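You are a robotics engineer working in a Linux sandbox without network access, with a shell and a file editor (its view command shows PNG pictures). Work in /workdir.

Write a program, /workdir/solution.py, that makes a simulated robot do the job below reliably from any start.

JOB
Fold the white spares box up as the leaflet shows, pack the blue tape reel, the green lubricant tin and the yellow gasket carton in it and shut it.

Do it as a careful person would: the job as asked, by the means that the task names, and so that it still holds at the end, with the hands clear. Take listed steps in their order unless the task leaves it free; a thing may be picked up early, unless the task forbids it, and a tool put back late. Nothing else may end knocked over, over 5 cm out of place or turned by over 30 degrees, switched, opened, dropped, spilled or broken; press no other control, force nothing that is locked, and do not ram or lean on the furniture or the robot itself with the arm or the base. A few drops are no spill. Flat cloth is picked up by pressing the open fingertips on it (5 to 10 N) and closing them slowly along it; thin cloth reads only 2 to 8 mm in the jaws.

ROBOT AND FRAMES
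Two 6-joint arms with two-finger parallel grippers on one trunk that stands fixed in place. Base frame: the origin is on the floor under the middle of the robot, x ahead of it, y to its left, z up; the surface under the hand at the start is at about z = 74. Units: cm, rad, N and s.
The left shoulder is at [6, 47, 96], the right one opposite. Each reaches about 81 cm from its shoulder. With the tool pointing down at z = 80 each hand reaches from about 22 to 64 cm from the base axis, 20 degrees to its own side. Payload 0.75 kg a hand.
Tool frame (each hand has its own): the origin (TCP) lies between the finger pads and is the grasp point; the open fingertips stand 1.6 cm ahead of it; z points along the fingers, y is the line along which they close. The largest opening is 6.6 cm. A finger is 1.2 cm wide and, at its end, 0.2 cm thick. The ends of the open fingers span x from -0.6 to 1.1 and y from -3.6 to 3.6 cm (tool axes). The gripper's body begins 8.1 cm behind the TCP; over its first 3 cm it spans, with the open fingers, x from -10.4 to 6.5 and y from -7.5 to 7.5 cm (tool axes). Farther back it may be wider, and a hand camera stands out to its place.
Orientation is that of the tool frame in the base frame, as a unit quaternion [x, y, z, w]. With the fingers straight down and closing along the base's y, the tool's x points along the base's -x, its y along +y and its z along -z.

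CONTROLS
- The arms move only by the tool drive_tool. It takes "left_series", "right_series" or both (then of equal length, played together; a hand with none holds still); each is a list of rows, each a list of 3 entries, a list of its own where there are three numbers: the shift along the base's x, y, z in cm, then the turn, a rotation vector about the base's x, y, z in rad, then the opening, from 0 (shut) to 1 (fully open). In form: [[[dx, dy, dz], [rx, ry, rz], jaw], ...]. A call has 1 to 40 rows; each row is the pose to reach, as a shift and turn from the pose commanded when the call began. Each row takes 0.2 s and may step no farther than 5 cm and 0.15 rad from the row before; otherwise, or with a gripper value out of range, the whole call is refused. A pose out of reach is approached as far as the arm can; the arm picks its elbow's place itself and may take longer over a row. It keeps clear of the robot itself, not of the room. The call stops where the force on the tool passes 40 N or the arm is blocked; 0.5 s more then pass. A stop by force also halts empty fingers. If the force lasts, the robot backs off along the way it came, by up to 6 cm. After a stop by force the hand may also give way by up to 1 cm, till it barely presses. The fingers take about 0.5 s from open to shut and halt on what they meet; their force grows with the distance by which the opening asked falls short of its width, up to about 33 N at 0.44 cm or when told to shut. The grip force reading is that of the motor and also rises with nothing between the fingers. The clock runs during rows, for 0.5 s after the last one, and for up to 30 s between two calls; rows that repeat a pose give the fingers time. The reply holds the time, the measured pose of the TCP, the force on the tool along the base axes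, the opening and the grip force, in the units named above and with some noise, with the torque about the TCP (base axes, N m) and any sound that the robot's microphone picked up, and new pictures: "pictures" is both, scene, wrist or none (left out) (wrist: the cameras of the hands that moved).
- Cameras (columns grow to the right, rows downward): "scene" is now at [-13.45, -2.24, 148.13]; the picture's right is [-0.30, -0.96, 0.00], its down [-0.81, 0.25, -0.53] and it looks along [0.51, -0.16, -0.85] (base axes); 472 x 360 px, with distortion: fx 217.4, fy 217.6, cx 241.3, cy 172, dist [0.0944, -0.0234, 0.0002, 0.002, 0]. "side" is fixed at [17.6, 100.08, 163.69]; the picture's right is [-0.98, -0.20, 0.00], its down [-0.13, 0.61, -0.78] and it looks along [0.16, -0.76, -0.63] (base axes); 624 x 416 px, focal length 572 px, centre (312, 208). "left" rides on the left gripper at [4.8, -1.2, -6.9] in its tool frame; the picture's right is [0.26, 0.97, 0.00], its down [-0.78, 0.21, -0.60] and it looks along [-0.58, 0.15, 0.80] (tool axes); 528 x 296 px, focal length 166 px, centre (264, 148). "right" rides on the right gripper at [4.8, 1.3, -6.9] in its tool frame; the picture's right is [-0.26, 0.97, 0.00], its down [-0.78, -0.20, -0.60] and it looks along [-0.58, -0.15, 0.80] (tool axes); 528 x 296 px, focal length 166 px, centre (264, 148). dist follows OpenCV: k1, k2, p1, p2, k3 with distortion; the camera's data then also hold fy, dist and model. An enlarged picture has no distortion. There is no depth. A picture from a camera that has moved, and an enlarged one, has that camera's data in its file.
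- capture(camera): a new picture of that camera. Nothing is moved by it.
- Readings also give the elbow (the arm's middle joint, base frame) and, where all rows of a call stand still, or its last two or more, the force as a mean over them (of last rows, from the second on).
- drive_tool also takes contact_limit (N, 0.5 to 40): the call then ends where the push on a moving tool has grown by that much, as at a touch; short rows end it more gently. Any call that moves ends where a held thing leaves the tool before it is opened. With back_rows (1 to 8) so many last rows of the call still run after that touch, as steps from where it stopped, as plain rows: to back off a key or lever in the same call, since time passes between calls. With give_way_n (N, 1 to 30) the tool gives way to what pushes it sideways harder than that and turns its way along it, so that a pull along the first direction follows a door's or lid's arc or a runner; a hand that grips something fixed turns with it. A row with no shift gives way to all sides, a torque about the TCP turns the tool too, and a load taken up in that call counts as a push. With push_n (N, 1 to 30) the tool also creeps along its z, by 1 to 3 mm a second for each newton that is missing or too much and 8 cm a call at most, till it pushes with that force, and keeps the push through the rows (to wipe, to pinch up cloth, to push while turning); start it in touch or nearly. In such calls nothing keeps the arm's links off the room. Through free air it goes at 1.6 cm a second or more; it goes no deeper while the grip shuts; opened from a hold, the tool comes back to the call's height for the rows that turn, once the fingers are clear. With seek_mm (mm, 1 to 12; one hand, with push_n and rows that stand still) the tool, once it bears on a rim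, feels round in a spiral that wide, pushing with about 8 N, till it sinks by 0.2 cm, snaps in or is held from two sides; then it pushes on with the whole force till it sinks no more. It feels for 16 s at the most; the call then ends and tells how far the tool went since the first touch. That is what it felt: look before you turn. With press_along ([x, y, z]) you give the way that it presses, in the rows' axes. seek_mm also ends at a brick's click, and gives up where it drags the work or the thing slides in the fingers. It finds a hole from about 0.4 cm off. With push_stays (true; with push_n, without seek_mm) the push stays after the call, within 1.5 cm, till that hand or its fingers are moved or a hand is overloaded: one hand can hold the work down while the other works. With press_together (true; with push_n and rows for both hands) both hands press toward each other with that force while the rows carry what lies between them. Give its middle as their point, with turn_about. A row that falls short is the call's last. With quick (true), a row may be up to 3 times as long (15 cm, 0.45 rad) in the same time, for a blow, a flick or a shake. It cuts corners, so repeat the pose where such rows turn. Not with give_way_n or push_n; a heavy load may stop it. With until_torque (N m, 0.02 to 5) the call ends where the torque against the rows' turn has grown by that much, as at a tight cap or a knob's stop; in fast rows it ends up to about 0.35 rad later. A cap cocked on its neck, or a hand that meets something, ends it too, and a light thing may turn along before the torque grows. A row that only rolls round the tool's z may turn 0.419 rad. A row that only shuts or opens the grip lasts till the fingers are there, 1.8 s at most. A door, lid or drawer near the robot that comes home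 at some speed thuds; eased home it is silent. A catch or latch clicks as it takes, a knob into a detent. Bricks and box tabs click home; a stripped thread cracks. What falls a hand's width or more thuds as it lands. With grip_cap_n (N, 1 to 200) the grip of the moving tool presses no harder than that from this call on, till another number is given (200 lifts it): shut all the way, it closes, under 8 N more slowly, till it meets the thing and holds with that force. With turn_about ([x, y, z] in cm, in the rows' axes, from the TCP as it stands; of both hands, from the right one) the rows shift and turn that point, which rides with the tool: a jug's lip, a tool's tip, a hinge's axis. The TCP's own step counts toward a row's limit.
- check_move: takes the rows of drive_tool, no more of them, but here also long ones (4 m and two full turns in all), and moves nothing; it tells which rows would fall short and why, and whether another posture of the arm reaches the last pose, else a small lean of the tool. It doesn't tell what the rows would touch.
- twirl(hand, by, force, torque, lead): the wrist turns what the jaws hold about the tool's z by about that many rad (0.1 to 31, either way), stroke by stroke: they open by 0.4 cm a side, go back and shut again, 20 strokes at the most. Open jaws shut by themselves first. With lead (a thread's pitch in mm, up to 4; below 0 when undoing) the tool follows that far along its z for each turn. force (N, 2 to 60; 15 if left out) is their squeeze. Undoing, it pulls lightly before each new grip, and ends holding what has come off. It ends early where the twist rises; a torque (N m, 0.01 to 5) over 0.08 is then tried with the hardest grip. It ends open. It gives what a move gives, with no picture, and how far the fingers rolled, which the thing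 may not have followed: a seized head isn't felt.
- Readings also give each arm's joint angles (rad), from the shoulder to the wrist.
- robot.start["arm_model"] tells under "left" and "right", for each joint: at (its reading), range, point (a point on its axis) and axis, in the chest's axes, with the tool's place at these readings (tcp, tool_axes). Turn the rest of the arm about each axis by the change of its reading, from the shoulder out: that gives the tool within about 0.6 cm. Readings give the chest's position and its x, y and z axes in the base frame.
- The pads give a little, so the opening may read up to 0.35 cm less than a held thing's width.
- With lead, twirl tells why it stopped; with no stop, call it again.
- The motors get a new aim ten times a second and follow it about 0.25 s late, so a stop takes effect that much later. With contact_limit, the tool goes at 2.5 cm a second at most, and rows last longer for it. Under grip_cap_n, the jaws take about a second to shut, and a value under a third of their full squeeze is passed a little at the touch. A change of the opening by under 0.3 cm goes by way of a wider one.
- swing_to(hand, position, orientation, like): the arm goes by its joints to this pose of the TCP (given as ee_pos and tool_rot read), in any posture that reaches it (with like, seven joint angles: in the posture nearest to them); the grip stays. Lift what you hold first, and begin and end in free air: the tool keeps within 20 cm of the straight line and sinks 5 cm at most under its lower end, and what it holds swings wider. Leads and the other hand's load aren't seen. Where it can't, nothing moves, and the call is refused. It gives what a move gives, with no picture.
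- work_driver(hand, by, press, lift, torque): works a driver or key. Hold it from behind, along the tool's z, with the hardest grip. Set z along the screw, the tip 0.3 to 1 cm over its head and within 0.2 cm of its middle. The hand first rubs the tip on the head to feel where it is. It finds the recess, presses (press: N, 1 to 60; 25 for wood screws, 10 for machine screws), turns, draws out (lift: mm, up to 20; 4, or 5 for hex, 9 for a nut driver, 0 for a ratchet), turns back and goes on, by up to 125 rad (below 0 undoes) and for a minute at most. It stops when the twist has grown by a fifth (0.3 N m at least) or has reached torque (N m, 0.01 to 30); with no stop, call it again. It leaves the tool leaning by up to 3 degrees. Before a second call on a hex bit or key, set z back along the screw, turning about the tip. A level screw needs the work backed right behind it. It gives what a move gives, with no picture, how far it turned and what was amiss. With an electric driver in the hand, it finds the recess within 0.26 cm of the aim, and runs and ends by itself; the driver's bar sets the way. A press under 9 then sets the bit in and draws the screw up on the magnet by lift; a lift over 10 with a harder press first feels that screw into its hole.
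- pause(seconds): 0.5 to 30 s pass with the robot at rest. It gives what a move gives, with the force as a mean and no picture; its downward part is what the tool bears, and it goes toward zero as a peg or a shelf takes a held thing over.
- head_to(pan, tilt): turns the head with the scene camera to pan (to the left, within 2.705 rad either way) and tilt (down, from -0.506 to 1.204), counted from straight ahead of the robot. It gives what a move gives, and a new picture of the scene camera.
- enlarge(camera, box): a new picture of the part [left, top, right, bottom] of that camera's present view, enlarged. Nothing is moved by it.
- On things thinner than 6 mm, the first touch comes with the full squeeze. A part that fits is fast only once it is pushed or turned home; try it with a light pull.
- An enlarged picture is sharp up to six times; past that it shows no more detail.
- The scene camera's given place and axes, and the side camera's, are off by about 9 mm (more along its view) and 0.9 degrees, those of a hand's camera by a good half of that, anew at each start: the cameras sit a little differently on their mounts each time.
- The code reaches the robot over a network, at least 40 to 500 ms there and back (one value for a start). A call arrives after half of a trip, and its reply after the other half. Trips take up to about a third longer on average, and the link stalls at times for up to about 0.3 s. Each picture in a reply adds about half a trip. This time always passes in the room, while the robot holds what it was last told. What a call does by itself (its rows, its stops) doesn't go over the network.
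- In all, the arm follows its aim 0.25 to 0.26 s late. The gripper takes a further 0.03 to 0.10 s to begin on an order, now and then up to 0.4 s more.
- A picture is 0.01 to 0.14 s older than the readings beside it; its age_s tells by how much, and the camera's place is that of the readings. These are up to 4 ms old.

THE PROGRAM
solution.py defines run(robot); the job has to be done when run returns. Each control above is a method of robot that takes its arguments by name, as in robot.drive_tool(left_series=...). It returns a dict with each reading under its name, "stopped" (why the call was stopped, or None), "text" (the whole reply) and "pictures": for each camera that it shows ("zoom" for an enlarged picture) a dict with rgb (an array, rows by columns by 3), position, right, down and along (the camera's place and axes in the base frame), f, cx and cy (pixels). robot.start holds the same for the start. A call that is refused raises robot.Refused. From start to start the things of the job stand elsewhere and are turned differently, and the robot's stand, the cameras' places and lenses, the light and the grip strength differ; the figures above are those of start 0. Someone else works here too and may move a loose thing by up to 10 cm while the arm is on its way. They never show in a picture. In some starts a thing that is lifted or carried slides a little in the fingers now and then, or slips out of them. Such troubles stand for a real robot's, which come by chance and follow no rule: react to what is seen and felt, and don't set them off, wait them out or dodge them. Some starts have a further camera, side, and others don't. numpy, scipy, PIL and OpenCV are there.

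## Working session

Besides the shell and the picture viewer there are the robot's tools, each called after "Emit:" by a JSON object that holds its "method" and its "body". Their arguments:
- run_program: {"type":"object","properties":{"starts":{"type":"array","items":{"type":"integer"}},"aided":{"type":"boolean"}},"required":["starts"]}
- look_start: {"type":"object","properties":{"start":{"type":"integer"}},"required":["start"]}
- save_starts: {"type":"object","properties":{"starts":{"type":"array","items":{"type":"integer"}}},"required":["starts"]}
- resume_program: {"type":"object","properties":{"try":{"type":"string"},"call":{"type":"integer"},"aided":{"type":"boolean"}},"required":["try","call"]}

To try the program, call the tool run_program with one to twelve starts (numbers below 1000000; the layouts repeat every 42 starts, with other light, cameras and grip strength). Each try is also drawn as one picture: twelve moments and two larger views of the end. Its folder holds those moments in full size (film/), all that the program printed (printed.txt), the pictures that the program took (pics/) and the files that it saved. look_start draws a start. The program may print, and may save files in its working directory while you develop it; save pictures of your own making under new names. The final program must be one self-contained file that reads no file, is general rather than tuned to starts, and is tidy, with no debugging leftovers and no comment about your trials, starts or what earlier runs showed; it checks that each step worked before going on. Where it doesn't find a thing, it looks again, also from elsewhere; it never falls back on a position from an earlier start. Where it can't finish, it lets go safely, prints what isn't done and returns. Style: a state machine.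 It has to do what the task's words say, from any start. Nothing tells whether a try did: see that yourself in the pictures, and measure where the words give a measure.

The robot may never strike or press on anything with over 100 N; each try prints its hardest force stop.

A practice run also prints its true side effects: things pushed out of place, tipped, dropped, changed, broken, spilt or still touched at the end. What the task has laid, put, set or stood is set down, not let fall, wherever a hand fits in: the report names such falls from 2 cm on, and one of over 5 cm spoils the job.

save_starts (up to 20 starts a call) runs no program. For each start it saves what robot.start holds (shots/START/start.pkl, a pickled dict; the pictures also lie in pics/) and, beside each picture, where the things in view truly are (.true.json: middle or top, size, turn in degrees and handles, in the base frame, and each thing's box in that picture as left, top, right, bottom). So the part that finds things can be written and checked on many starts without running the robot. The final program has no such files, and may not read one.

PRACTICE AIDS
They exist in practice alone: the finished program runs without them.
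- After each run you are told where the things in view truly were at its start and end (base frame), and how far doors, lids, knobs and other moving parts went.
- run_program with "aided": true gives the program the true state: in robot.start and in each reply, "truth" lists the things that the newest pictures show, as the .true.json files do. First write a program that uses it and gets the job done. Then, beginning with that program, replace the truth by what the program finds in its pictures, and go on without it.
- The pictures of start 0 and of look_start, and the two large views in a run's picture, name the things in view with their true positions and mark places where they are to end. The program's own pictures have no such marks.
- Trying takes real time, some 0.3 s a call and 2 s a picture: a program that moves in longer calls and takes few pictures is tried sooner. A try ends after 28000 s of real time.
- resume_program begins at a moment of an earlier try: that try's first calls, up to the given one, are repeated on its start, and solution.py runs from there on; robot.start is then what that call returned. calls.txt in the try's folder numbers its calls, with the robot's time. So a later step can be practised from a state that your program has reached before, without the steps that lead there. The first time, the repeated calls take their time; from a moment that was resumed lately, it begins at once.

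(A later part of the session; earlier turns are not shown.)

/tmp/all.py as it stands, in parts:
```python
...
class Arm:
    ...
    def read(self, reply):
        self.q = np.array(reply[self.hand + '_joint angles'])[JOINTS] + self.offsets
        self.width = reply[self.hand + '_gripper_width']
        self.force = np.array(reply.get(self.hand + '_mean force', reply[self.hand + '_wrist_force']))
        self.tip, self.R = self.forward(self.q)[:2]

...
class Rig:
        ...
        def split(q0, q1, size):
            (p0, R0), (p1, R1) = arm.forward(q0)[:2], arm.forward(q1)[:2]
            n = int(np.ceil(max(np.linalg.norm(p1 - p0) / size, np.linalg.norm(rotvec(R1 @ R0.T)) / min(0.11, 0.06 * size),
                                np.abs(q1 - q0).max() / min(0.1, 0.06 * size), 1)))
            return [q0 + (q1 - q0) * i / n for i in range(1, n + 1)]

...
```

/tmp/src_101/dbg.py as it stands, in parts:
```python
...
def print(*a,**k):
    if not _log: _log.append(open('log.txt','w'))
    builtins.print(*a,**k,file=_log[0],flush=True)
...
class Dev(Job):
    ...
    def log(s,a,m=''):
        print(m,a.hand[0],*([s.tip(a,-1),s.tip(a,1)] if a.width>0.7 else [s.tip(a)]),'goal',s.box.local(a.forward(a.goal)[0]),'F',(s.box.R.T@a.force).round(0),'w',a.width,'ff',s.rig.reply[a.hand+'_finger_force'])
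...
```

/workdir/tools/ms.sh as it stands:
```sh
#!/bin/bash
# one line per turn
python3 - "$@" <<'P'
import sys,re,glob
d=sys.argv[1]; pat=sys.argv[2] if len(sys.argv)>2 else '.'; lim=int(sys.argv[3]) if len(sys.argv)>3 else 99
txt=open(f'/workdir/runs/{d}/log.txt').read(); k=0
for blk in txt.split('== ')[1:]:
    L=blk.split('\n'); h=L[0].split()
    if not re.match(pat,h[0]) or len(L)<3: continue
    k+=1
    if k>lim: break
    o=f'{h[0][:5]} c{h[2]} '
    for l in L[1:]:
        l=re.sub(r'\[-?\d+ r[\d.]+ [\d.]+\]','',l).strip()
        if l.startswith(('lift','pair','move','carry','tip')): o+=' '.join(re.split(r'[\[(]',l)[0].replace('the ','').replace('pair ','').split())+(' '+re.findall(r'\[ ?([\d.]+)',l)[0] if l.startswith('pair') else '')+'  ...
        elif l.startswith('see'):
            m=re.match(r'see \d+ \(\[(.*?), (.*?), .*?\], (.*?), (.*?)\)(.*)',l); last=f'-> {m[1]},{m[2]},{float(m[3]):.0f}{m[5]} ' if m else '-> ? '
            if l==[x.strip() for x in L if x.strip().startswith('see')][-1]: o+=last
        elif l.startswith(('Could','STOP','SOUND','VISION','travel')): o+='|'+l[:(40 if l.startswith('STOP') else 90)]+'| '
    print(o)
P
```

```bash
cd /workdir; for n in 2 3; do awk -v n=$n '/== close/{k++} k==n' runs/092_start6/log.txt | cut -c1-190 | head -44; done; ls runs/092_start6 | head; ls runs/092_start6/pics | tail -5; ls runs | tail -14
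```

```text
== close call 1116 t 2315 real 2010 spot [35.7  4.2 -7.1  0. ]
      price None 1.3
   pair shut the lid left [1.2 0.6 0.7 6.3] [0 1 0] hold [ 0.  -5.2  4.9] [ 0.    0.59 -0.81] 0
[ 8.  12.6] [ 7.8 12.6] [ 7.8 12.6] [-4.  3.  1.]   see 1127 ([35.8, 4.2, 74.2], -7.0, 1) lid 45 flap 49
[ 7.7 12.6] [ 7.6 12.7] [ 7.6 12.7] [-4.  2.  2.]   see 1129 ([35.8, 4.2, 74.2], -7.0, 1) lid 45 flap 49
[ 7.7 12.6] [ 7.5 12.6] [ 7.5 12.6] [-4.  3. -0.]   see 1131 ([35.8, 4.2, 74.2], -7.0, 1) lid 45 flap 49
[ 6.5 12.2] [ 6.3 12.1] [ 6.3 12.1] [-4.  2.  1.]   see 1133 ([35.8, 4.2, 74.2], -7.0, 1) back 57 lid 48 flap 49
[ 4.6 11.6] [ 4.6 11.5] [ 6.1 10.2] [-5.  3.  3.]   see 1135 ([35.8, 4.2, 74.2], -7.0, 1) back 62 lid 53 flap 49
[ 2.5 10.4] [ 2.4 10.4] [7.4 6. ] [-3.  4.  3.]   see 1137 ([35.8, 4.2, 74.2], -7.0, 0) back 70 lid 61 flap 49
[1.8 8.1] [1.6 9.5] [6.3 5.1] [-6.  7. 17.]   see 1139 ([35.8, 4.1, 74.1], -7.0, 0) earBR 97 back 76 lid 62 wingR 102 flap 49
Could not shut the lid: the finger did not get behind the back wall
   travel via 1 0.0 -0.3
   track False 0.66
   see 1150 ([35.9, 3.9, 74.1], -7.0, 0) earBR 90 back 54 lid 45 wingR 98 flap 49
   VISION err [ 0.1 -0.  -0.2  0. ] {'lid': -3, 'top': -14, 'inner': 14} 5s
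== close call 1150 t 2363 real 2054 spot [35.7  3.9 -7.6  0. ]
      price None 1.4
   pair shut the lid left [1.2 0.5 0.7 6.2] [0 1 0] hold [ 0.  -5.2  4.9] [ 0.    0.59 -0.81] 0
[ 7.9 12.6] [ 7.7 12.6] [ 7.7 12.6] [-5.  2.  1.]   see 1166 ([35.8, 3.9, 74.3], -7.0, 2) back 51 lid 45 flap 49
[ 7.6 12.6] [ 7.5 12.6] [ 7.5 12.6] [-4.  2.  1.]   see 1168 ([35.8, 3.9, 74.3], -7.0, 2) back 52 lid 45 flap 49
[ 7.6 12.6] [ 7.3 12.6] [ 7.3 12.6] [ 2. -0.  0.]   see 1170 ([35.8, 3.9, 74.3], -7.0, 2) back 53 lid 45 flap 49
[ 6.4 12.2] [ 6.3 12.2] [ 6.3 12.2] [-5.  3.  1.]   see 1172 ([35.8, 3.9, 74.3], -7.0, 2) back 56 lid 48 flap 49
[ 4.5 11.7] [ 4.7 11.6] [ 6.2 10.3] [-3.  3.  1.]   see 1174 ([35.8, 3.9, 74.3], -7.0, 2) back 61 lid 52 flap 49
[ 2.4 10.4] [ 2.6 10.3] [7.5 5.9] [1. 1. 3.]   see 1176 ([35.8, 3.9, 74.3], -7.0, 2) back 69 lid 60 flap 49
[1.8 8.1] [1.8 8.9] [6.6 4.5] [-4.  4. 11.]   see 1178 ([35.8, 3.8, 74.1], -8.0, 0) back 82 lid 57 flap 49
 l [0.36 1.12 8.9 ] [0.4  5.82 4.51] goal [-0.    3.7   5.32] F [-7.  8. 23.] w 6.44 ff 0.0
   see 1181 ([35.9, 3.7, 74.1], -8.0, 0) back 91 lid 48 flap 49
   STOP 1182 stopped in row 3 (left hand): the force on the tool passed its limit at 42 N (the readings are from after the 
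 l [0.65 0.79 9.03] [0.71 5.51 4.49] goal [0.68 3.15 6.76] F [-0.  1.  4.] w 6.55 ff 0.0
   see 1183 ([36.1, 3.2, 74.1], -8.0, 0) back 90 lid 47 flap 49
 l [0.77 0.75 8.95] [0.89 5.29 4.49] goal [-0.01  3.71  4.28] F [-6.  7. 30.] w 6.37 ff 0.0
 r [ 0.08 -6.16  7.01] goal [-0.   -6.31  6.78] F [-4. -5.  2.] w 0.07 ff 0.2
   see 1189 ([36.2, 3.0, 74.1], -8.0, 0) back 91 lid 47 flap 49
   STOP 1190 stopped in row 6 (left hand): the force on the tool passed its limit at 40 N (the readings are from after the 
Could not shut the lid: it took too much force to tuck the flap in
   travel via 1 0.2 -0.1
   track False 0.65
   see 1200 ([36.1, 1.8, 74.1], -9.0, 0) back 53 lid 45 flap 48
   VISION err [ 0.1 -0.1 -0.3  0. ] {'lid': -3, 'top': -13, 'inner': 13} 4s
base.pkl
calls.txt
ck0000.pkl
ck0024.pkl
ck0049.pkl
ck0073.pkl
ck0085.pkl
ck0091.pkl
ck0132.pkl
ck0182.pkl
994_zoom.png
995_zoom.json
995_zoom.png
996_zoom.json
996_zoom.png
091_start7
091_start9
092_start13
092_start14
092_start15
092_start17
092_start18
092_start19
092_start21
092_start22
092_start24
092_start6
092_start7
092_start9
```

```bash
cd /workdir; cat /tmp/cr.py; for r in 13 14 7 22; do echo "== $r"; tools/ms.sh 092_start$r crease 4 | cut -c1-200; grep -A12 -m1 "pair crease the front" runs/092_start$r/log.txt | sed -E 's/\(\[.*\], .*\)//' | cut -c1-150; done; cat src/exp_roll.py; sed -n 1,60p src/dbg.py
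```

```text
import sys,re
for d in sys.argv[2:]:
    txt=open(f'/workdir/runs/{d}/log.txt').read(); k=0
    for b in txt.split('== ')[1:]:
        if 'pair crease' not in b: continue
        k+=1
        if k>int(sys.argv[1]): break
        L=[re.sub(r'\s+',' ',l).replace('[ ','[').replace(' ]',']').replace('. ',' ').replace('.]',']').strip() for l in b.split('\n')]
        p=[l for l in L if 'pair crease' in l][0]; st=''.join(l for l in L if l.startswith('['))
        G=re.findall(r'\[(.*?)\] \[(.*?)\] \[(.*?)\] \[(.*?)\]',st)
        see=[l for l in L if l.startswith('see')][-1]
        print(d[9:],re.sub(r'.*wall (\w+) \[.*?\] (\[.*?\]) hold (\[.*?\]) (\[.*?\]).*',r'\1 \2 \4',p),'|',' '.join(f"({g[2]} F{g[3].split()[1]})" for g in G[3:7]),'|',re.sub(r'.*\), ?|.*\) ','',see))
== 13
creas c344 carry box right 1.9 -> 34.9,4.7,0 |VISION err [-0.  -0.   0.7  0. ] {} 0s| 
creas c353 lift inner right 1.5 -> 34.6,4.8,0 inner 7 |VISION err [-0.1 -0.1  0.3  0. ] {} 1s| 
creas c370 crease front wall right 3.2 -> 33.8,5.6,9 sideL 87 earFR 85 front 20 top 4 inner 9 |VISION err [-0.1 -0.1  0.1  0. ] {} 5s| 
creas c395 crease front wall right 2.8 -> 33.3,6.1,13 front 22 top 4 inner 9 |VISION err [-0.  -0.1  0.1  0. ] {} 5s| 
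   pair crease the front wall right [3.2 2.1 0.8 2.7] [ 5.5 -1.   0. ] hold [-1.2  -6.38  1.2 ] [ 0.   -0.59 -0.81] 2.8
[-14.    0.4] [-9.9  5. ] [-14.5   0.3] [-4. -7.  5.][-13.3   1.9] [-8.7  6.3] [-13.4   1.7] [-0. -4. -4.][-11.8   3.2] [-6.9  7.7] [-11.6   3.1] [-1.
   see 395  sideL 87 earFR 85 front 20 top 4 inner 9
   VISION err [-0.1 -0.1  0.1  0. ] {} 5s
== crease call 395 t 950 real 854 spot [32.9  5.8  8.7  0. ]
      price None 4.0
   pair crease the front wall right [2.8 1.  1.6 2.7] [ 5.5 -1.   0. ] hold [-1.2  -6.38  1.2 ] [ 0.   -0.59 -0.81] 2.8
[-13.1   2.7] [-8.7  7.5] [-13.4   2.8] [-5. -2.  2.][-13.3   1.9] [-8.2  7. ] [-12.8   2.3] [-4. -1.  3.][-11.8   3.2] [-7.   7.7] [-11.6   3. ] [-0.
   see 419  front 22 top 4 inner 9
   VISION err [-0.  -0.1  0.1  0. ] {} 5s
== crease call 419 t 996 real 894 spot [32.4  6.2 13.4  0. ]
      price None 6.1
      price [34.  5.  0.  0.] 2.2
== 14
creas c452 carry box left 1.4 -> 34.0,9.2,0 |VISION err [0.  0.  0.6 0. ] {} 0s| 
creas c464 lift inner left 1.3 -> 34.2,9.7,-3 inner 1 |VISION err [0.  0.1 0.3 0. ] {} 1s| 
creas c482 carry box left 0.7 -> 34.2,4.9,0 |VISION err [ 0.1  0.1 -0.   0. ] {} 0s| 
creas c496 lift inner right 1.6 -> 34.2,5.7,-1 inner 4 |VISION err [0.1 0.  0.4 0. ] {} 1s| 
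   pair crease the front wall right [2.7 1.8 0.7 2.7] [ 5.5 -1.   0. ] hold [-1.2  -6.38  1.2 ] [ 0.   -0.59 -0.81] 2.8
[-14.    0.4] [-10.3   4.8] [-15.1   0.2] [ -7. -15.   7.][-13.3   1.9] [-9.5  5.7] [-14.3   1.1] [ -1. -16.  -2.][-11.8   3.2] [-4.2  9.7] [-8.7  4.8
   see 577  front 0 top -1 inner 23
   VISION err [-0.  -0.1  0.5  0. ] {'top': 6, 'inner': -13} 5s
== crease call 577 t 1500 real 1296 spot [33.6  7.   4.   0. ]
      price None 3.4
   pair crease the front wall right [2.7 1.4 0.8 2.4] [ 5.5 -1.  -8. ] hold [ 0.   -6.38  1.2 ] [ 0.   -0.59 -0.81] 2.8
[-13.9   0.4] [-9.4  4.9] [-14.1   0.2] [-5. -3.  2.][-13.3   1.9] [-8.5  6.3] [-13.1   1.6] [ 0. -1. -4.][-11.8   3.2] [-7.2  7.8] [-11.8   3.2] [-2.
   see 605  front 20 top 1 inner 49
   VISION err [ 0.  -0.1  0.4  0. ] {'inner': -36, 'top': 34} 6s
== crease call 605 t 1561 real 1351 spot [33.3  7.3  3.8  0. ]
== front call 605 t 1561 real 1351 spot [33.3  7.3  3.8  0. ]
      price None 13.6
== 7
creas c306 carry box left 1.4 -> 34.0,5.3,0 |VISION err [-0.1 -0.1 -0.7  0. ] {} 0s| 
creas c315 lift inner right 1.5 -> 33.7,5.9,-1 inner 5 |VISION err [-0.1 -0.1 -0.4  0. ] {} 1s| 
creas c334 lift inner right 2.0 -> 33.8,6.6,0 inner 11 |VISION err [-0.1 -0.1 -0.2  0. ] {} 1s| 
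creas c353 crease front wall right 2.5 -> 33.7,6.8,0 front 22 top 23 inner 13 |VISION err [-0.2 -0.1 -0.3  0. ] {'front': 4, 'inner': 9, 'top': -16} 5s| 
   pair crease the front wall right [2.5 1.4 0.8 2.7] [ 5.5 -1.   0. ] hold [-1.2  -6.38  1.2 ] [ 0.   -0.59 -0.81] 2.8
[-14.    0.4] [-9.6  5. ] [-14.3   0.3] [-4. -4.  2.][-13.3   1.9] [-8.6  6.3] [-13.3   1.6] [-1. -3. -4.][-11.8   3.2] [-7.2  7.7] [-11.9   3. ] [-0.
   see 378  front 22 top 23 inner 13
   VISION err [-0.2 -0.1 -0.3  0. ] {'front': 4, 'inner': 9, 'top': -16} 5s
== crease call 378 t 884 real 804 spot [33.4  6.6 -0.3  0. ]
== front call 378 t 884 real 804 spot [33.4  6.6 -0.3  0. ]
      price None 12.8
   pair roll the front wall right [11.9  5.6  5.3  2. ] [-3 -1  6] hold [0.   3.4  0.43] [-0.28 -0.45 -0.85] 1.0
[-9.  1.] [-4.4  5.5] [-9.1  0.9] [-3. -5.  3.]  # 389 c[ 0.3 -0.   0.1] t0 23 23 13 | s 88.6 88.8 e 85 85
[-8.7  1.9] [-4.   6.3] [-8.6  1.6] [ 0. -0. -6.]  # 391 c[ 0.3 -0.   0.1] t0 36 23 13 | s 88.6 88.8 e 85 85
[-7.7  2.9] [-3.5  7. ] [-8.2  2.4] [ 1. -3. -8.]  # 393 c[ 0.3 -0.   0.2] t1 46 23 13 | s 88.5 88.2 e 85 85
[-6.4  3.4] [-1.5  8.5] [-6.1  3.8] [-1. -7. -0.]  # 395 c[ 0.3 -0.1  0.1] t0 90 23 13 | s 88.3 87.3 e 90 90
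[-8.1  2.2] [-3.3  7.3] [-7.9  2.6] [ 1.  1. -0.]  # 397 c[ 0.3 -0.   0.1] t0 52 23 13 | s 88.3 87.3 e 90 90
== 22
creas c419 carry box left 1.6 -> 34.4,5.6,-1 |VISION err [ 0.  -0.1  0.6  0. ] {} 0s| 
creas c434 lift inner right 2.0 -> 33.9,4.0,-1 inner 1 |VISION err [ 0.1 -0.1  0.3  0. ] {} 1s| 
creas c450 carry box left 0.1 -> 34.3,5.1,-1 |VISION err [-0.  -0.1  0.4  0. ] {} 0s| 
creas c461 lift inner right 1.5 -> 34.6,6.3,-3 earFL 86 inner 7 |VISION err [ 0.  -0.1  0.6  0. ] {} 1s| 
   pair crease the front wall right [2.5 1.5 0.7 2.7] [ 5.5 -1.   0. ] hold [-1.2  -6.38  1.2 ] [ 0.   -0.59 -0.81] 2.8
[-14.    0.4] [-9.9  5. ] [-14.6   0.4] [-3. -5.  1.][-13.3   1.9] [-8.5  6.3] [-13.2   1.7] [-0. -4. -3.][-11.8   3.2] [-7.1  7.9] [-11.7   3.2] [ 1.
   see 549  sideL 84 earFL 81 front 21 top 26 inner 9
   VISION err [ 0.  -0.1  0.6  0. ] {'front': 3, 'inner': 11, 'top': -16} 7s
== crease call 549 t 1237 real 1093 spot [33.8  5.7 -0.   0. ]
== front call 549 t 1237 real 1093 spot [33.8  5.7 -0.   0. ]
      price None 12.0
   pair roll the front wall right [11.5  5.2  5.3  2. ] [-3 -1  6] hold [0.   3.4  0.43] [-0.28 -0.45 -0.85] 1.0
[-9.1  0.9] [-4.3  5.6] [-9.  1.] [-3. -4.  2.]  # 562 c[-0.  0.  0.] t0 22 26 9 | s 84.4 90.4 e 81 87
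[-8.7  1.9] [-3.9  6.4] [-8.6  1.7] [ 1. -2. -7.]  # 564 c[-0.  0.  0.] t0 34 26 9 | s 84.4 90.4 e 81 87
[-7.7  2.9] [-3.3  7. ] [-8.   2.4] [ 1. -2. -7.]  # 566 c[-0.1  0.   0. ] t0 46 26 9 | s 84.4 90.4 e 81 87
[-6.4  3.4] [-1.6  8.3] [-6.3  3.7] [-3. -8. -0.]  # 568 c[-0.1  0.   0. ] t0 83 26 9 | s 84.4 90.2 e 88 89
[-8.1  2.2] [-3.4  7.3] [-8.   2.6] [1. 3. 1.]  # 570 c[-0.   0.1  0. ] t0 48 26 9 | s 84.4 90.2 e 89 89
def _peek(s,at=(0,0,2),rad=17):
    if s.state not in ('front',): return
    cam='side' if 'side' in s.cams else 'scene'; s.robot.T={}
    tell=s.tell; s.tell=lambda T:None; s.see((0,-4,3),15,cam)
    if not {'top','inner','front'}<=set(hinges(s.robot.T)) and cam=='side': s.see((0,-4,3),15,'scene')
    del s.tell
    T=s.robot.T; b=T.get('white spares box'); H=hinges(T)
    print('  #',s.robot.n,b and f"c{np.round(s.box.local(np.array(b['centre'])+s.off),1)} t{b['tilt']}",' '.join(f"{H[k]['now']:.0f}" if k in H else '-' for k in ('front','top','inner')),'| s',' '.join(f"{H[k]['now']:.1f}" if k in H else '-' for k in ('sideL','sideR')),'e',' '.join(f"{H[k]['now']:.0f}" if k in H else '-' for k in ('earFL','earFR')))
def _peek2(s,at=(0,0,2),rad=17):
    if s.state=='close': s.see(at,rad,'side' if 'side' in s.cams else 'scene')
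    else: _peek(s)
Dev.peek=_peek2
_turn=Dev.turn
def _t(s,state): s.state=state; _turn(s,state)
Dev.turn=_t


import pickle, os, sys, time, builtins, traceback
np.set_printoptions(precision=2,suppress=True,linewidth=200)
RESUME=None; QUIET=True; STOP=None; VISION=False; WRIST=True; SHOW=False
_log=[]
def print(*a,**k):
    if not _log: _log.append(open('log.txt','w'))
    builtins.print(*a,**k,file=_log[0],flush=True)
def save(o,n): pickle.dump(o,open(n+'.pkl','wb'))
def truth(r):
    t=r.get('truth') or []
    return {x['name']:x for x in (t['things'] if isinstance(t,dict) else t)}
SHORT={'back wall':'back','left back ear':'earBL','right back ear':'earBR','left front ear':'earFL','right front ear':'earFR','left side':'sideL','right side':'sideR','lid':'lid','left lid wing':'wingL','right lid wing':'wingR','front wall':'front','wall top':'top','inner wall':'inner','lid flap':'flap'}
def hinges(T): return {SHORT[n[17:]]:t for n,t in T.items() if 'now' in t and 'spares' in n}
def true_box(T,angles,z):
    t=T['white spares box']; A=dict(angles); H=hinges(T); A.update({k:h['now'] for k,h in H.items()})
    ax=[np.arctan2(x['axis'][1],x['axis'][0])-np.arctan2(*PANELS[k][2][::-1]) for k,x in H.items() if k in('back','front','lid','flap')+(('sideL','sideR') if t['tilt']<10 else ())]
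    yaw=np.angle(np.mean(np.exp(1j*np.array(ax)))) if ax else np.radians(t['yaw'])
    A['tilt']=A['back'] if t['tilt']>12 else 0
    b=Box([0,0,z],yaw,A); b.origin[:2]=(t['centre']-b.R@folded(A,'base',0,0))[:2]
    return b
class Dev(Job):
    watch=(); off=None
    def calibrate(s):
        s.cams={k:{a:(b if a!='rgb' else b[...,:0]) for a,b in v.items()} for k,v in s.robot.start['pictures'].items()}; s.shown={}; s.now={}
        Job.calibrate(s)
        T=s.robot.T
        if T: s.off=(s.box.origin-true_box(T,{},0).origin)*[1,1,0]
        print('box',s.off,s.box.origin,np.degrees(s.box.yaw).round(1),'side' in s.cams)
    def log(s,a,m=''):
        print(m,a.hand[0],*([s.tip(a,-1),s.tip(a,1)] if a.width>0.7 else [s.tip(a)]),'goal',s.box.local(a.forward(a.goal)[0]),'F',(s.box.R.T@a.force).round(0),'w',a.width,'ff',s.rig.reply[a.hand+'_finger_force'])
    def check(s,t):
        x=s.robot.T.get(t.name)
        print('   thing',t.name,t.place,t.misfits,*([] if x is None or t.place is None else ['err',(t.place-x['centre']-s.off)[:2],0 if t.round else round((np.degrees(t.yaw)-x['yaw']+90)%180-90),'local',s.box.local(t.place)]))
    def see(s,at=(0,0,2),rad=16,cam='side'):
        v=View({**s.cams[cam],'rgb':np.zeros(s.cams[cam]['rgb'].shape[:2]+(3,),np.uint8)}) if cam=='side' else s.views['scene']
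        P=s.box.world(at); q=v.project(P); w=v.f[0]*rad/((P-v.eye)@v.R[:,2]); H,W=v.rgb.shape[:2]; h=w*H/W
        x=np.clip(q[0],w,W-w); y=np.clip(q[1],h,H-h)
        r=s.robot.enlarge(camera=cam,box=[int(x-w),int(y-h),int(x+w),int(y+h)]); s.tell(truth(r)); return r
    def tell(s,T):
        b=T.get('white spares box'); now={k:h['now'] for k,h in hinges(T).items()}; s.now.update(now)
        if T: print('   see',s.robot.n,b and (b['centre'],b['yaw'],b['tilt']),' '.join(f'{k} {now[k]:.0f}' for k in HINGES if k in now and (k in s.unsure or abs(now[k]-s.shown.get(k,0))>2.5)))
        s.shown.update({k:v for k,v in now.items() if abs(v-s.shown.get(k,0))>2.5})
    def peek(s,at=(0,0,2),rad=17):
        if not QUIET: s.see(at,rad,'side' if 'side' in s.cams else 'scene')
    @property
    def unsure(s): return [h for h in HINGES if any(h in o for o in s.outcomes)]
    def sights(s,points,margin,arms):
        out=Job.sights(s,points,margin,arms); s.shots.append([{**{k:v for k,v in vars(x.view).items() if k in('R','eye','f','c','slack','pivot')},'png':cv2.imencode('.png',x.view.rgb)[1]} for x in out]); return out
    def look(s):
        before=(s.box.copy(),list(s.outcomes)); s.robot.T={}; s.shots=[]; unsure=s.unsure
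        if unsure and s.off is not None:
            for k in unsure:
                if k not in hinges(s.robot.T):
                    P=s.box.world(folded(s.box.angles,k,*np.mean(PANELS[k][3],0))); s.enlarge(P+[[3,3,3],[-3,-3,-3],[3,-3,3],[-3,3,3]],4)
        s.park(); n=s.robot.n; t0=time.process_time(); lost=False
        try: Job.look(s)
        except Failed:
            if VISION is True: raise
```

```bash
cd /workdir; python3 /tmp/cr.py 2 092_start{7,9,13,14,15,17,18,19,21,22,24,6} | cut -c1-220; for r in 6 7 9 13 14 15 18 19 21 22 24; do echo -n "$r: "; tools/ms.sh 092_start$r crease 12 | sed -E 's/\|VISION (err|GROSS) \[[^]]*\]/ /; s/creas c[0-9]+ //; s/-> [-0-9.,]+//; s/(side|ear)[A-Z]+ -?[0-9]+ ?//g; s/[0-9]+s\|//; s/ +/ /g' | tr '\n' '|' | cut -c1-520; echo; done
```

```text
7 right [5.5 -1 0] [0 -0.59 -0.81] | (-9.7 4.8 F-10) (-9.3 4.9 F-14) (-8.9 5 F-15) (-8.3 4.9 F-17) | front 22 top 23 inner 13
9 right [5.5 -1 0] [0 -0.59 -0.81] | (-9.7 5 F-12) (-8.8 5.1 F-15) (-8.5 5.1 F-13) (-8 5 F-18) | front 22 top 27 inner 11
13 right [5.5 -1 0] [0 -0.59 -0.81] | (-9.7 4.5 F-8) (-9.3 4.7 F-14) (-8.9 4.6 F-18) (-8.3 4.7 F-17) | sideL 87 earFR 85 front 20 top 4 inner 9
13 right [5.5 -1 0] [0 -0.59 -0.81] | (-9.8 4.4 F-5) (-9.4 4.7 F-12) (-8.9 4.7 F-15) (-8.9 4.4 F-16) | front 22 top 4 inner 9
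14 right [5.5 -1 0] [0 -0.59 -0.81] | (-9.7 4.5 F-4) (-8.4 5 F-2) (-8.8 4.7 F-4) (-8.4 4.6 F-5) | front 0 top -1 inner 23
14 right [5.5 -1 -8] [0 -0.59 -0.81] | (-9.5 5.2 F-9) (-8.2 5.9 F-8) (-8.5 4.8 F-7) (-8.6 4.3 F-7) | front 20 top 1 inner 49
15 right [5.5 -1 0] [0 -0.59 -0.81] | (-9.7 4.7 F-8) (-9.3 4.9 F-17) (-8.8 5 F-17) (-8.1 4.9 F-22) | sideR 87 earFR 85 front 24 top 23 inner 14
18 right [5.5 -1 0] [0 -0.59 -0.81] | (-9.4 5 F-8) (-9.1 5.2 F-15) (-8.5 5.1 F-14) (-8.1 5.1 F-19) | earFL 87 front 25 top 21 inner 14
18 right [5.5 -1 0] [0 -0.59 -0.81] | (-9.6 4.8 F-7) (-8.9 5 F-10) (-8.7 5 F-11) (-8 5 F-19) | front 26 top 23 inner 15
19 right [5.5 -1 0] [0 -0.59 -0.81] | (-9.6 4.8 F-12) (-8.9 5 F-14) (-8.4 4.9 F-12) (-8 4.8 F-19) | sideR 89 earFL 85 front 23 top 25 inner 11
21 right [5.5 -1 0] [0 -0.59 -0.81] | (-9.7 4.8 F-9) (-9.3 4.9 F-16) (-8.8 5 F-16) (-8.4 4.9 F-20) | front 24 top 19 inner 17
22 right [5.5 -1 0] [0 -0.59 -0.81] | (-9.7 4.8 F-10) (-9.1 5 F-15) (-8.5 5.1 F-11) (-8 5 F-13) | sideL 84 earFL 81 front 21 top 26 inner 9
24 right [5.5 -1 0] [0 -0.59 -0.81] | (-9.6 4.8 F-8) (-9.2 5 F-14) (-8.7 5 F-15) (-8.1 5 F-16) | sideR 88 earFR 85 front 22 top 22 inner 13
6 right [5.5 -1 0] [0 -0.59 -0.81] | (-9.8 4.6 F-6) (-9.4 4.8 F-14) (-8.7 5 F-15) (-8.2 4.8 F-19) | front 22 top 22 inner 14
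6: carry box right 1.6 {} |lift inner right 1.6 inner 7 {} |lift inner right 2.7 inner 12 {} |crease front wall right 2.3 front 22 top 22 inner 14 {'front': 4, 'inner': 6, 'top': -13} |

7: carry box left 1.4 {} |lift inner right 1.5 inner 5 {} |lift inner right 2.0 inner 11 {} |crease front wall right 2.5 front 22 top 23 inner 13 {'front': 4, 'inner': 9, 'top': -16} |

9: carry box left 1.3 {} |lift inner left 1.6 inner 1 {} |lift inner left 1.3 inner 8 {} |crease front wall right 2.5 front 22 top 27 inner 11 {'inner': 5, 'top': -7} |

13: carry box right 1.9 {} |lift inner right 1.5 inner 7 {} |crease front wall right 3.2 front 20 top 4 inner 9 {} |crease front wall right 2.8 front 22 top 4 inner 9 {} |carry box left 0.1 {} |crease front wall right 2.2 front 24 top 5 inner 9 {'top': -4} |crease front wall right 2.3 front 24 top 5 inner 9 {'top': -4} |crease front wall right 2.5 front 24 top 5 inner 9 {'top': -4} |crease front wall right 2.7 front 25 top 5 inner 9 {} |carry box left 0.1 {} |crease front wall right 2.2 front 25 top 4 inner 9 {'top': 3

14: carry box left 1.4 {} |lift inner left 1.3 inner 1 {} |carry box left 0.7 {} |lift inner right 1.6 inner 4 {} |fold inner right 3.8 inner 7 {} |crease front wall right 2.7 front 0 top -1 inner 23 {'top': 6, 'inner': -13} |crease front wall right 2.7 front 20 top 1 inner 49 {'inner': -36, 'top': 34} |

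15: carry box right 1.6 {} |lift inner right 1.8 inner -1 {} |carry box left 0.1 {} |lift inner right 1.0 inner 6 {} |fold inner right 3.5 inner 7 {} |lift inner right 2.3 inner 12 {} |crease front wall right 2.7 front 24 top 23 inner 14 {'front': 4, 'inner': 9, 'top': -16} |

18: carry box left 1.0 {} |lift inner left 1.4 inner 1 {} |lift inner left 1.3 inner 6 {} |carry box left 0.1 {} |fold inner right 4.6 inner 7 {} |lift inner left 0.9 inner 12 {} |crease front wall right 3.1 front 25 top 21 inner 14 {'front': 9, 'top': -17} |crease front wall right 2.5 front 26 top 23 inner 15 {'front': 9, 'top': -19} |crease front wall right 2.5 front 27 top 24 inner 14 {'inner': -9, 'front': 4} |

19: carry box right 1.7 {} |lift inner right 1.6 inner 9 {} |crease front wall right 2.5 front 23 top 25 inner 11 {'inner': 12, 'top': -17} |

21: carry box left 0.4 {} |lift inner right 1.4 inner 6 {} |lift inner right 1.8 inner 16 {} |crease front wall right 2.5 front 24 top 19 inner 17 {'inner': 8, 'top': -12} |

22: carry box left 1.6 {} |lift inner right 2.0 inner 1 {} |carry box left 0.1 {} |lift inner right 1.5 inner 7 {} |carry box left 0.1 {} |fold inner right 6.1 inner 8 {} |crease front wall right 2.5 front 21 top 26 inner 9 {'front': 3, 'inner': 11, 'top': -16} |

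24: carry box right 1.7 {} |lift inner right 1.7 inner 3 {} |lift inner right 1.4 inner 11 {} |crease front wall right 2.4 front 22 top 22 inner 13 {'front': 4, 'inner': 6, 'top': -13} |
```

```bash
cd /workdir; for r in 6 7 9 13 14 15 17 18 19 21 22 24; do echo "== $r"; tools/ms.sh 092_start$r 'surv|clear|sides|ears|back|wings|tuck|pack' | grep -E "STOP|Could|GROSS" | sed -E 's/\|VISION err.*//' | cut -c1-260 | head -6; done; grep -h SOUND runs/092_start7/log.txt | head; grep -h -i "heard" runs/092_start7/*.txt | head -5
```

```text
== 6
clear c73 move green lubricant tin right 2.7 |Could not clear the work place: the green lubricant tin was not gripped| -> 34.8,11.9,-88 
clear c85 move green lubricant tin right 2.7 |Could not clear the work place: the green lubricant tin has moved| -> 34.8,11.9,-88 
== 7
wings c488 fold wingL left 3.7 |STOP 516 stopped in row 3 (left hand): t| -> 25.5,8.3,-69 wingL 6 
wings c525 fold wingL left 3.5 |STOP 550 stopped in row 4 (left hand): t| -> 25.2,8.2,-69 wingL 13 
== 9
clear c23 move blue tape reel right 2.5 |Could not clear the work place: the blue tape reel has moved| -> 26.7,20.2,-79 
== 13
== 14
== 15
wings c611 fold wingL left 5. |STOP 634 stopped in row 3 (left hand): t| -> 25.7,7.5,-70 wingL 0 
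wings c643 fold wingL left 4.9 |SOUND 652 left hand out of reach, approached as far as the arm can: row 29 (row 29: the ar| |STOP 680 stopped in row 3 (left hand): t| -> 25.6,7.4,-71 wingL 0 
== 17
clear c51 move green lubricant tin left 14.7 |Could not clear the work place: the green lubricant tin was not gripped| -> 34.8,28.6,-71 
clear c64 move green lubricant tin left 14.7 |Could not clear the work place: the green lubricant tin has moved| -> 34.8,28.6,-71 
clear c92 move yellow gasket carton right 3.5 |Could not clear the work place: the yellow gasket carton is not where it was| -> 34.8,28.6,-71 
clear c98 move yellow gasket carton right 3.5 |Could not clear the work place: the yellow gasket carton is not where it was| -> 34.8,28.6,-71 
clear c106 move yellow gasket carton right 3.5 |Could not clear the work place: the yellow gasket carton is not where it was| -> 34.8,28.6,-71 
clear c114 move yellow gasket carton right 3.5 |Could not clear the work place: the yellow gasket carton is not where it was| -> 34.8,28.6,-71 
== 18
pack c945 move blue tape reel right 2.0 |Could not pack the things: the blue tape reel was not gripped| -> 34.1,1.8,-5 
pack c955 move blue tape reel right 2.0 |Could not pack the things: the blue tape reel has moved| -> 34.1,1.8,-5 
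pack c961 |Could not pack the things: no hand can reach to move the blue tape reel| -> 34.1,1.8,-5 
pack c962 |Could not pack the things: no hand can reach to move the blue tape reel| -> 34.1,1.8,-5 
== 19
== 21
pack c720 move green lubricant tin right 0.9 |Could not pack the things: the green lubricant tin was not gripped| -> 35.1,1.4,-4 
pack c731 move green lubricant tin right 0.9 |Could not pack the things: the green lubricant tin has moved| -> 35.1,1.4,-4 
== 22
== 24
   SOUND 273 right hand out of reach, approached as far as the arm can: row 1 (row 1: the arm can't take that pose from this posture; short by 0.0 cm and 0.052 rad)
   SOUND 433 heard: click, click
   SOUND 433 heard: click, click
```

```bash
cd /workdir; awk '/== wings call 488/{k=1} /== wings call 525/{k=0} k' runs/092_start7/log.txt | cut -c1-400; awk '/== wings call 611/{k=1} /== wings call 643/{k=0} k' runs/092_start15/log.txt | cut -c1-400;  awk '/== pack call 945/{k=1} /== pack call 963/{k=2} k==1' runs/092_start18/log.txt | cut -c1-200 | head -30; grep -A8 "== clear call 73" runs/092_start6/log.txt | cut -c1-200;  grep -A12 "== pack call 720" runs/092_start21/log.txt | cut -c1-200; for r in 6 7 9 15 18 19 21 22 24; do tail -1 runs/092_start$r/log.txt | cut -c1-250; done
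```

```text
== wings call 488 t 1082 real 990 spot [ 24.2   7.8 -69.   43.2]
      price None 5.2
   pair fold the wingL left [3.7 1.4 2.2 4.3] [0 1 0] hold [ 2.3  15.7   0.43] [-0.47  0.25 -0.85] 5.0
   prise in -0.3 z0.4 6:-1.0,22
   prise in -0.4 z0.4 6:0.1,0 12:-0.0,12 18:-0.1,18 26:-0.4,41
   STOP 516 stopped in row 3 (left hand): the force on the tool passed its limit at 50 N (the readings are from after the 
[2 r4.5 0.2]   track False 0.77
   see 525 ([25.5, 8.3, 78.2], -69.0, 44) wingL 6
   VISION err [-0.  -0.   0.1 -0.6] {'top': -4, 'inner': 4} 2s
== wings call 611 t 1400 real 1160 spot [ 23.9   7.4 -68.6  43.9]
      price None 7.5
   pair fold the wingL left [5.  3.  2.  4.3] [ 0  1 30] hold [ 2.3  15.7   0.43] [-0.47  0.25 -0.85] 5.0
   prise in 0.0 z0.2 6:0.1,2 12:0.0,9 18:-0.0,16 26:-0.6,54
   STOP 634 stopped in row 3 (left hand): the force on the tool passed its limit at 40 N (the readings are from after the 
[2 r4.8 0.2]   track False 0.78
   see 643 ([25.7, 7.5, 78.2], -70.0, 43) wingL 0
   VISION err [ 0.1 -0.1  0.3  0.2] {} 1s
== pack call 945 t 2019 real 1920 spot [34.4  1.9 -5.3  0. ]
   move blue tape reel right 2.0 [ 52.67 -35.69  74.11] -> [29.29  1.48 74.39] spin -2.79 [ 0.19 -0.09 -0.98]
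   thing blue tape reel [ 52.93 -35.77  74.11] [0.16, 0.56] err [-0.04 -0.13] 0 local [ 21.97 -35.82  -0.  ]
 r [ 22.   -35.52   0.28] goal [ 22.03 -35.85   0.41] F [-0. -0.  3.] w 0.0 ff 5.7
Could not pack the things: the blue tape reel was not gripped
   track False 0.84
   see 955 ([34.1, 1.8, 74.1], -5.0, 0) 
   VISION err [-0.1 -0.1 -0.2  0. ] {} 0s
== pack call 955 t 2051 real 1936 spot [34.4  1.8 -5.4  0. ]
   move blue tape reel right 2.0 [ 52.93 -35.77  74.11] -> [29.3   1.42 74.39] spin -2.79 [ 0.19 -0.09 -0.98]
   thing blue tape reel [ 48.23 -42.93  74.11] [0.11, 0.43] err [-0.04 -0.19] 0 local [ 18.01 -43.28  -0.  ]
Could not pack the things: the blue tape reel has moved
   track False 0.84
   see 961 ([34.1, 1.8, 74.1], -5.0, 0) 
   VISION err [-0.1 -0.1 -0.2  0. ] {} 0s
== pack call 961 t 2068 real 1947 spot [34.4  1.8 -5.4  0. ]
Could not pack the things: no hand can reach to move the blue tape reel
   track False 0.84
   see 962 ([34.1, 1.8, 74.1], -5.0, 0) 
   VISION err [-0.1 -0.1 -0.2  0. ] {} 0s
== pack call 962 t 2068 real 1949 spot [34.4  1.8 -5.4  0. ]
Could not pack the things: no hand can reach to move the blue tape reel
   track False 0.84
   see 963 ([34.1, 1.8, 74.1], -5.0, 0) 
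   VISION err [-0.1 -0.1 -0.2  0. ] {} 0s
== clear call 73 t 188 real 175 spot [ 34.6  11.9 -88.1   0. ]
   move green lubricant tin right 2.7 [57.13 -9.85 74.16] -> [ 54.5  -16.    74.16] spin -0.06 [ 0.35  0.22 -0.91]
   thing green lubricant tin [56.9  -9.75 74.16] [0.15] err [0.4  0.23] 0 local [22.39 21.6  -0.  ]
 r [22.05 21.99  0.62] goal [22.32 21.72  0.52] F [ 1. -2.  1.] w 0.06 ff 0.0
Could not clear the work place: the green lubricant tin was not gripped
   track False 1.0
   see 85 ([34.8, 11.9, 74.1], -88.0, 0) 
   VISION err [ 0.1 -0.   0.2  0. ] {} 0s
== clear call 85 t 214 real 191 spot [ 34.6  11.9 -88.1   0. ]
== pack call 720 t 1467 real 1407 spot [35.2  1.1 -4.6  0. ]
   move green lubricant tin right 0.9 [ 51.49 -14.43  74.12] -> [34.9   3.97 74.4 ] spin 0.0 [ 0.21 -0.02 -0.98]
   thing green lubricant tin [ 51.28 -14.62  74.12] [0.1] err [ 0.13 -0.01] 0 local [ 17.31 -14.42  -0.  ]
 r [ 16.99 -14.57   0.22] goal [ 17.39 -14.43   0.41] F [ 2.  1. -2.] w 0.0 ff 0.0
Could not pack the things: the green lubricant tin was not gripped
   track False 0.83
   see 731 ([35.1, 1.4, 74.1], -4.0, 0) 
   VISION err [-0.2  0.  -0.5  0. ] {} 0s
== pack call 731 t 1490 real 1422 spot [35.2  1.1 -4.5  0. ]
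   move green lubricant tin right 0.9 [ 51.28 -14.62  74.12] -> [34.89  3.96 74.4 ] spin 0.0 [ 0.21 -0.02 -0.98]
   thing green lubricant tin [50.48 -4.65 74.12] [0.22] err [0.03 0.06] 0 local [15.72 -4.55 -0.  ]
Could not pack the things: the green lubricant tin has moved
   track False 0.82
Not done: shut the lid
The box is folded, packed and shut.
The box is folded, packed and shut.
The box is folded, packed and shut.
The box is folded, packed and shut.
The box is folded, packed and shut.
The box is folded, packed and shut.
The box is folded, packed and shut.
The box is folded, packed and shut.
```

```bash
cd /workdir; for r in 6 7 9 13 14 15 17 18 19 21 22 24; do echo -n "$r: "; grep -oE "^== [a-z]+" runs/092_start$r/log.txt | uniq -c | awk '{printf "%s%s ",$3,$1}'; grep -E "^== " runs/092_start$r/log.txt | tail -1 | cut -d' ' -f3-8; done; python3 - <<'P'
import re,glob
for d in sorted(glob.glob('/workdir/runs/092_*')):
    for b in open(d+'/log.txt').read().split('== ')[1:]:
        if 'prise' in b:
            pr=[re.sub(r' z[\d.]+','',l.strip()[9:]) for l in b.split('\n') if 'prise' in l]
            w=re.search(r'pair fold the (\w+)',b)[1]
            see=[l for l in b.split('\n') if l.startswith('   see')]
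            m=re.search(w+r' (-?\d+)',see[-1]) if see else None
            last=pr[-1].split()
            print(d[-2:],w,len(pr),last[0],' '.join(last[-2:]),'->',m and m[1],'STOP' if 'STOP' in b else '')
P
```

```text
6: survey1 clear5 sides11 ears7 crease5 front3 back3 wings6 tuck3 pack6 close9 call 1446 t 2762 real 2420
7: survey1 clear4 sides4 ears5 crease5 front2 back3 wings7 tuck4 pack4 close2 call 849 t 1717 real 1608
9: survey1 clear6 sides6 ears6 crease5 front3 back3 wings6 tuck3 pack4 close3 call 993 t 2153 real 1955
13: survey1 clear4 sides5 ears6 crease18 call 727 t 1572 real 1484
14: survey1 clear3 sides8 ears6 crease8 front18 call 1416 t 3065 real 2645
15: survey1 clear4 sides4 ears6 crease8 front3 back3 wings9 tuck3 pack5 close2 call 1015 t 2184 real 1861
17: survey1 clear14 call 162 t 392 real 368
18: survey1 clear5 sides8 ears7 crease10 front3 back3 wings5 tuck3 pack10 close2 call 1150 t 2355 real 2170
19: survey1 clear4 sides8 ears6 crease4 front2 back3 wings5 tuck3 pack6 close2 call 951 t 1894 real 1712
21: survey1 clear4 sides5 ears7 crease5 front2 back3 wings5 tuck3 pack6 close2 call 853 t 1645 real 1581
22: survey1 clear4 sides8 ears7 crease8 front2 back3 wings7 tuck3 pack4 close2 call 1025 t 2034 real 1823
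24: survey1 clear5 sides8 ears7 crease5 front3 back3 wings5 tuck3 pack4 close2 call 973 t 1919 real 1808
13 sideL 1 -0.3 18:-0.2,19 26:-0.3,29 -> 9 
13 sideL 1 -2.6 18:-0.3,16 26:-0.2,21 -> 94 
13 sideR 1 -0.0 18:-0.1,20 26:-0.2,37 -> 94 
14 sideR 1 -2.3 18:0.2,15 26:0.1,23 -> 0 
14 sideR 3 -1.8 18:-0.0,17 26:0.1,22 -> 0 
14 sideL 3 -0.6 12:-0.2,15 18:-0.8,28 -> 3 
14 sideL 2 -1.6 18:-0.0,17 26:0.2,20 -> 93 
14 inner 1 -0.5 18:-0.3,18 26:0.1,22 -> 7 
15 sideR 3 -3.8 18:0.1,7 26:0.2,10 -> 93 
15 sideL 2 -1.4 18:0.1,14 26:0.2,23 -> 93 
15 inner 1 -1.2 18:0.1,16 26:0.3,17 -> 7 
15 wingL 1 0.0 18:-0.0,16 26:-0.6,54 -> 0 STOP
15 wingL 3 -0.1 6:0.0,2 12:-1.1,34 -> 0 STOP
15 wingR 2 -3.0 18:0.0,9 26:0.0,11 -> 97 
18 sideR 1 -0.3 18:-0.1,20 26:-0.2,28 -> 94 
18 sideL 2 -0.4 18:-0.4,27 26:0.0,26 -> 0 
18 sideL 1 -1.0 18:0.2,14 26:0.2,23 -> 0 
18 inner 1 -1.4 18:0.2,12 26:0.1,18 -> 7 
18 wingL 1 -1.4 18:0.1,16 26:0.2,21 -> 34 
18 wingR 2 -2.9 18:-0.1,4 26:-0.1,6 -> 97 
19 sideL 3 -0.9 18:-0.0,17 26:-1.1,45 -> 4 
19 sideL 1 -1.6 18:-0.0,15 26:0.1,22 -> 93 
19 sideR 1 -1.8 18:0.0,16 26:0.2,21 -> 0 
19 sideR 2 -1.7 18:0.2,17 26:0.2,20 -> 0 
19 wingL 1 -1.5 18:0.1,15 26:0.2,22 -> 34 
19 wingR 2 -0.5 18:-0.1,39 26:-0.2,40 -> 93 
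21 sideL 2 -0.6 18:-0.1,18 26:-0.1,28 -> 93 
21 sideR 1 0.0 18:-0.4,29 26:-0.3,32 -> 30 
21 wingL 1 -1.3 18:0.1,14 26:0.3,20 -> 36 
21 wingR 2 -2.8 18:-0.2,8 26:-0.1,11 -> 97 
22 sideL 1 -0.2 18:-0.1,19 26:-0.1,28 -> 94 
22 sideR 1 -1.8 18:0.1,15 26:0.1,24 -> 0 
22 sideR 1 -1.7 18:0.1,16 26:0.1,23 -> 0 
22 inner 1 -1.9 18:0.0,14 26:0.2,19 -> 8 
22 wingL 3 -0.1 18:-0.1,18 26:-0.6,49 -> 6 
22 wingL 1 -0.2 18:-0.1,19 26:0.1,20 -> 96 
22 wingR 3 -3.0 18:-0.1,8 26:-0.0,12 -> 34 
24 sideR 1 -0.6 18:-0.2,16 26:-0.2,28 -> 7 
24 sideR 1 -3.6 18:-0.1,12 26:0.1,17 -> 94 
24 sideL 1 -1.2 18:0.3,14 26:0.1,24 -> -0 
24 sideL 1 -1.3 18:0.0,15 26:0.2,24 -> 0 
24 sideL 1 -0.7 18:0.1,14 26:0.4,21 -> 93 
24 wingL 1 -1.5 18:0.1,17 26:0.1,22 -> 38 
24 wingR 2 -2.9 18:-0.3,6 26:-0.1,8 -> 92 
t6 sideR 1 -0.3 18:-0.6,33 26:-0.3,37 -> 1 
t6 sideR 2 -0.5 18:-0.1,17 26:-0.7,52 -> 3 
t6 sideL 2 -2.2 18:0.2,14 26:0.1,22 -> -0 
t6 sideL 3 -0.8 6:-0.2,10 12:-1.5,29 -> 0 
t6 sideL 2 -0.7 18:-0.1,16 26:-0.1,27 -> 94 
t6 wingL 2 -1.3 18:0.2,12 26:0.2,21 -> 35 
t6 wingR 2 -3.0 18:-0.1,9 26:-0.1,8 -> 40 
t7 sideL 1 -0.6 18:-0.1,20 26:-0.1,28 -> 94 
t7 sideR 2 -0.4 18:-0.1,20 26:-0.6,36 -> 88 
t7 wingL 2 -0.4 18:-0.1,18 26:-0.4,41 -> 6 STOP
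t7 wingL 1 -0.8 18:0.0,16 26:0.3,20 -> 13 STOP
t7 wingR 3 -3.2 18:0.0,9 26:0.1,11 -> 102 
t9 sideR 2 -2.1 18:-0.0,13 26:0.0,20 -> 88 
t9 sideL 3 -1.6 18:0.2,15 26:0.1,25 -> 0 
t9 sideL 1 -0.3 18:-0.5,33 26:-0.1,24 -> 57 
t9 wingL 3 -1.5 18:0.0,16 26:0.2,21 -> 0 
t9 wingL 1 -1.3 18:0.1,14 26:0.3,21 -> 37 
t9 wingR 2 -2.6 18:-0.3,4 26:-0.4,9 -> 96 
```

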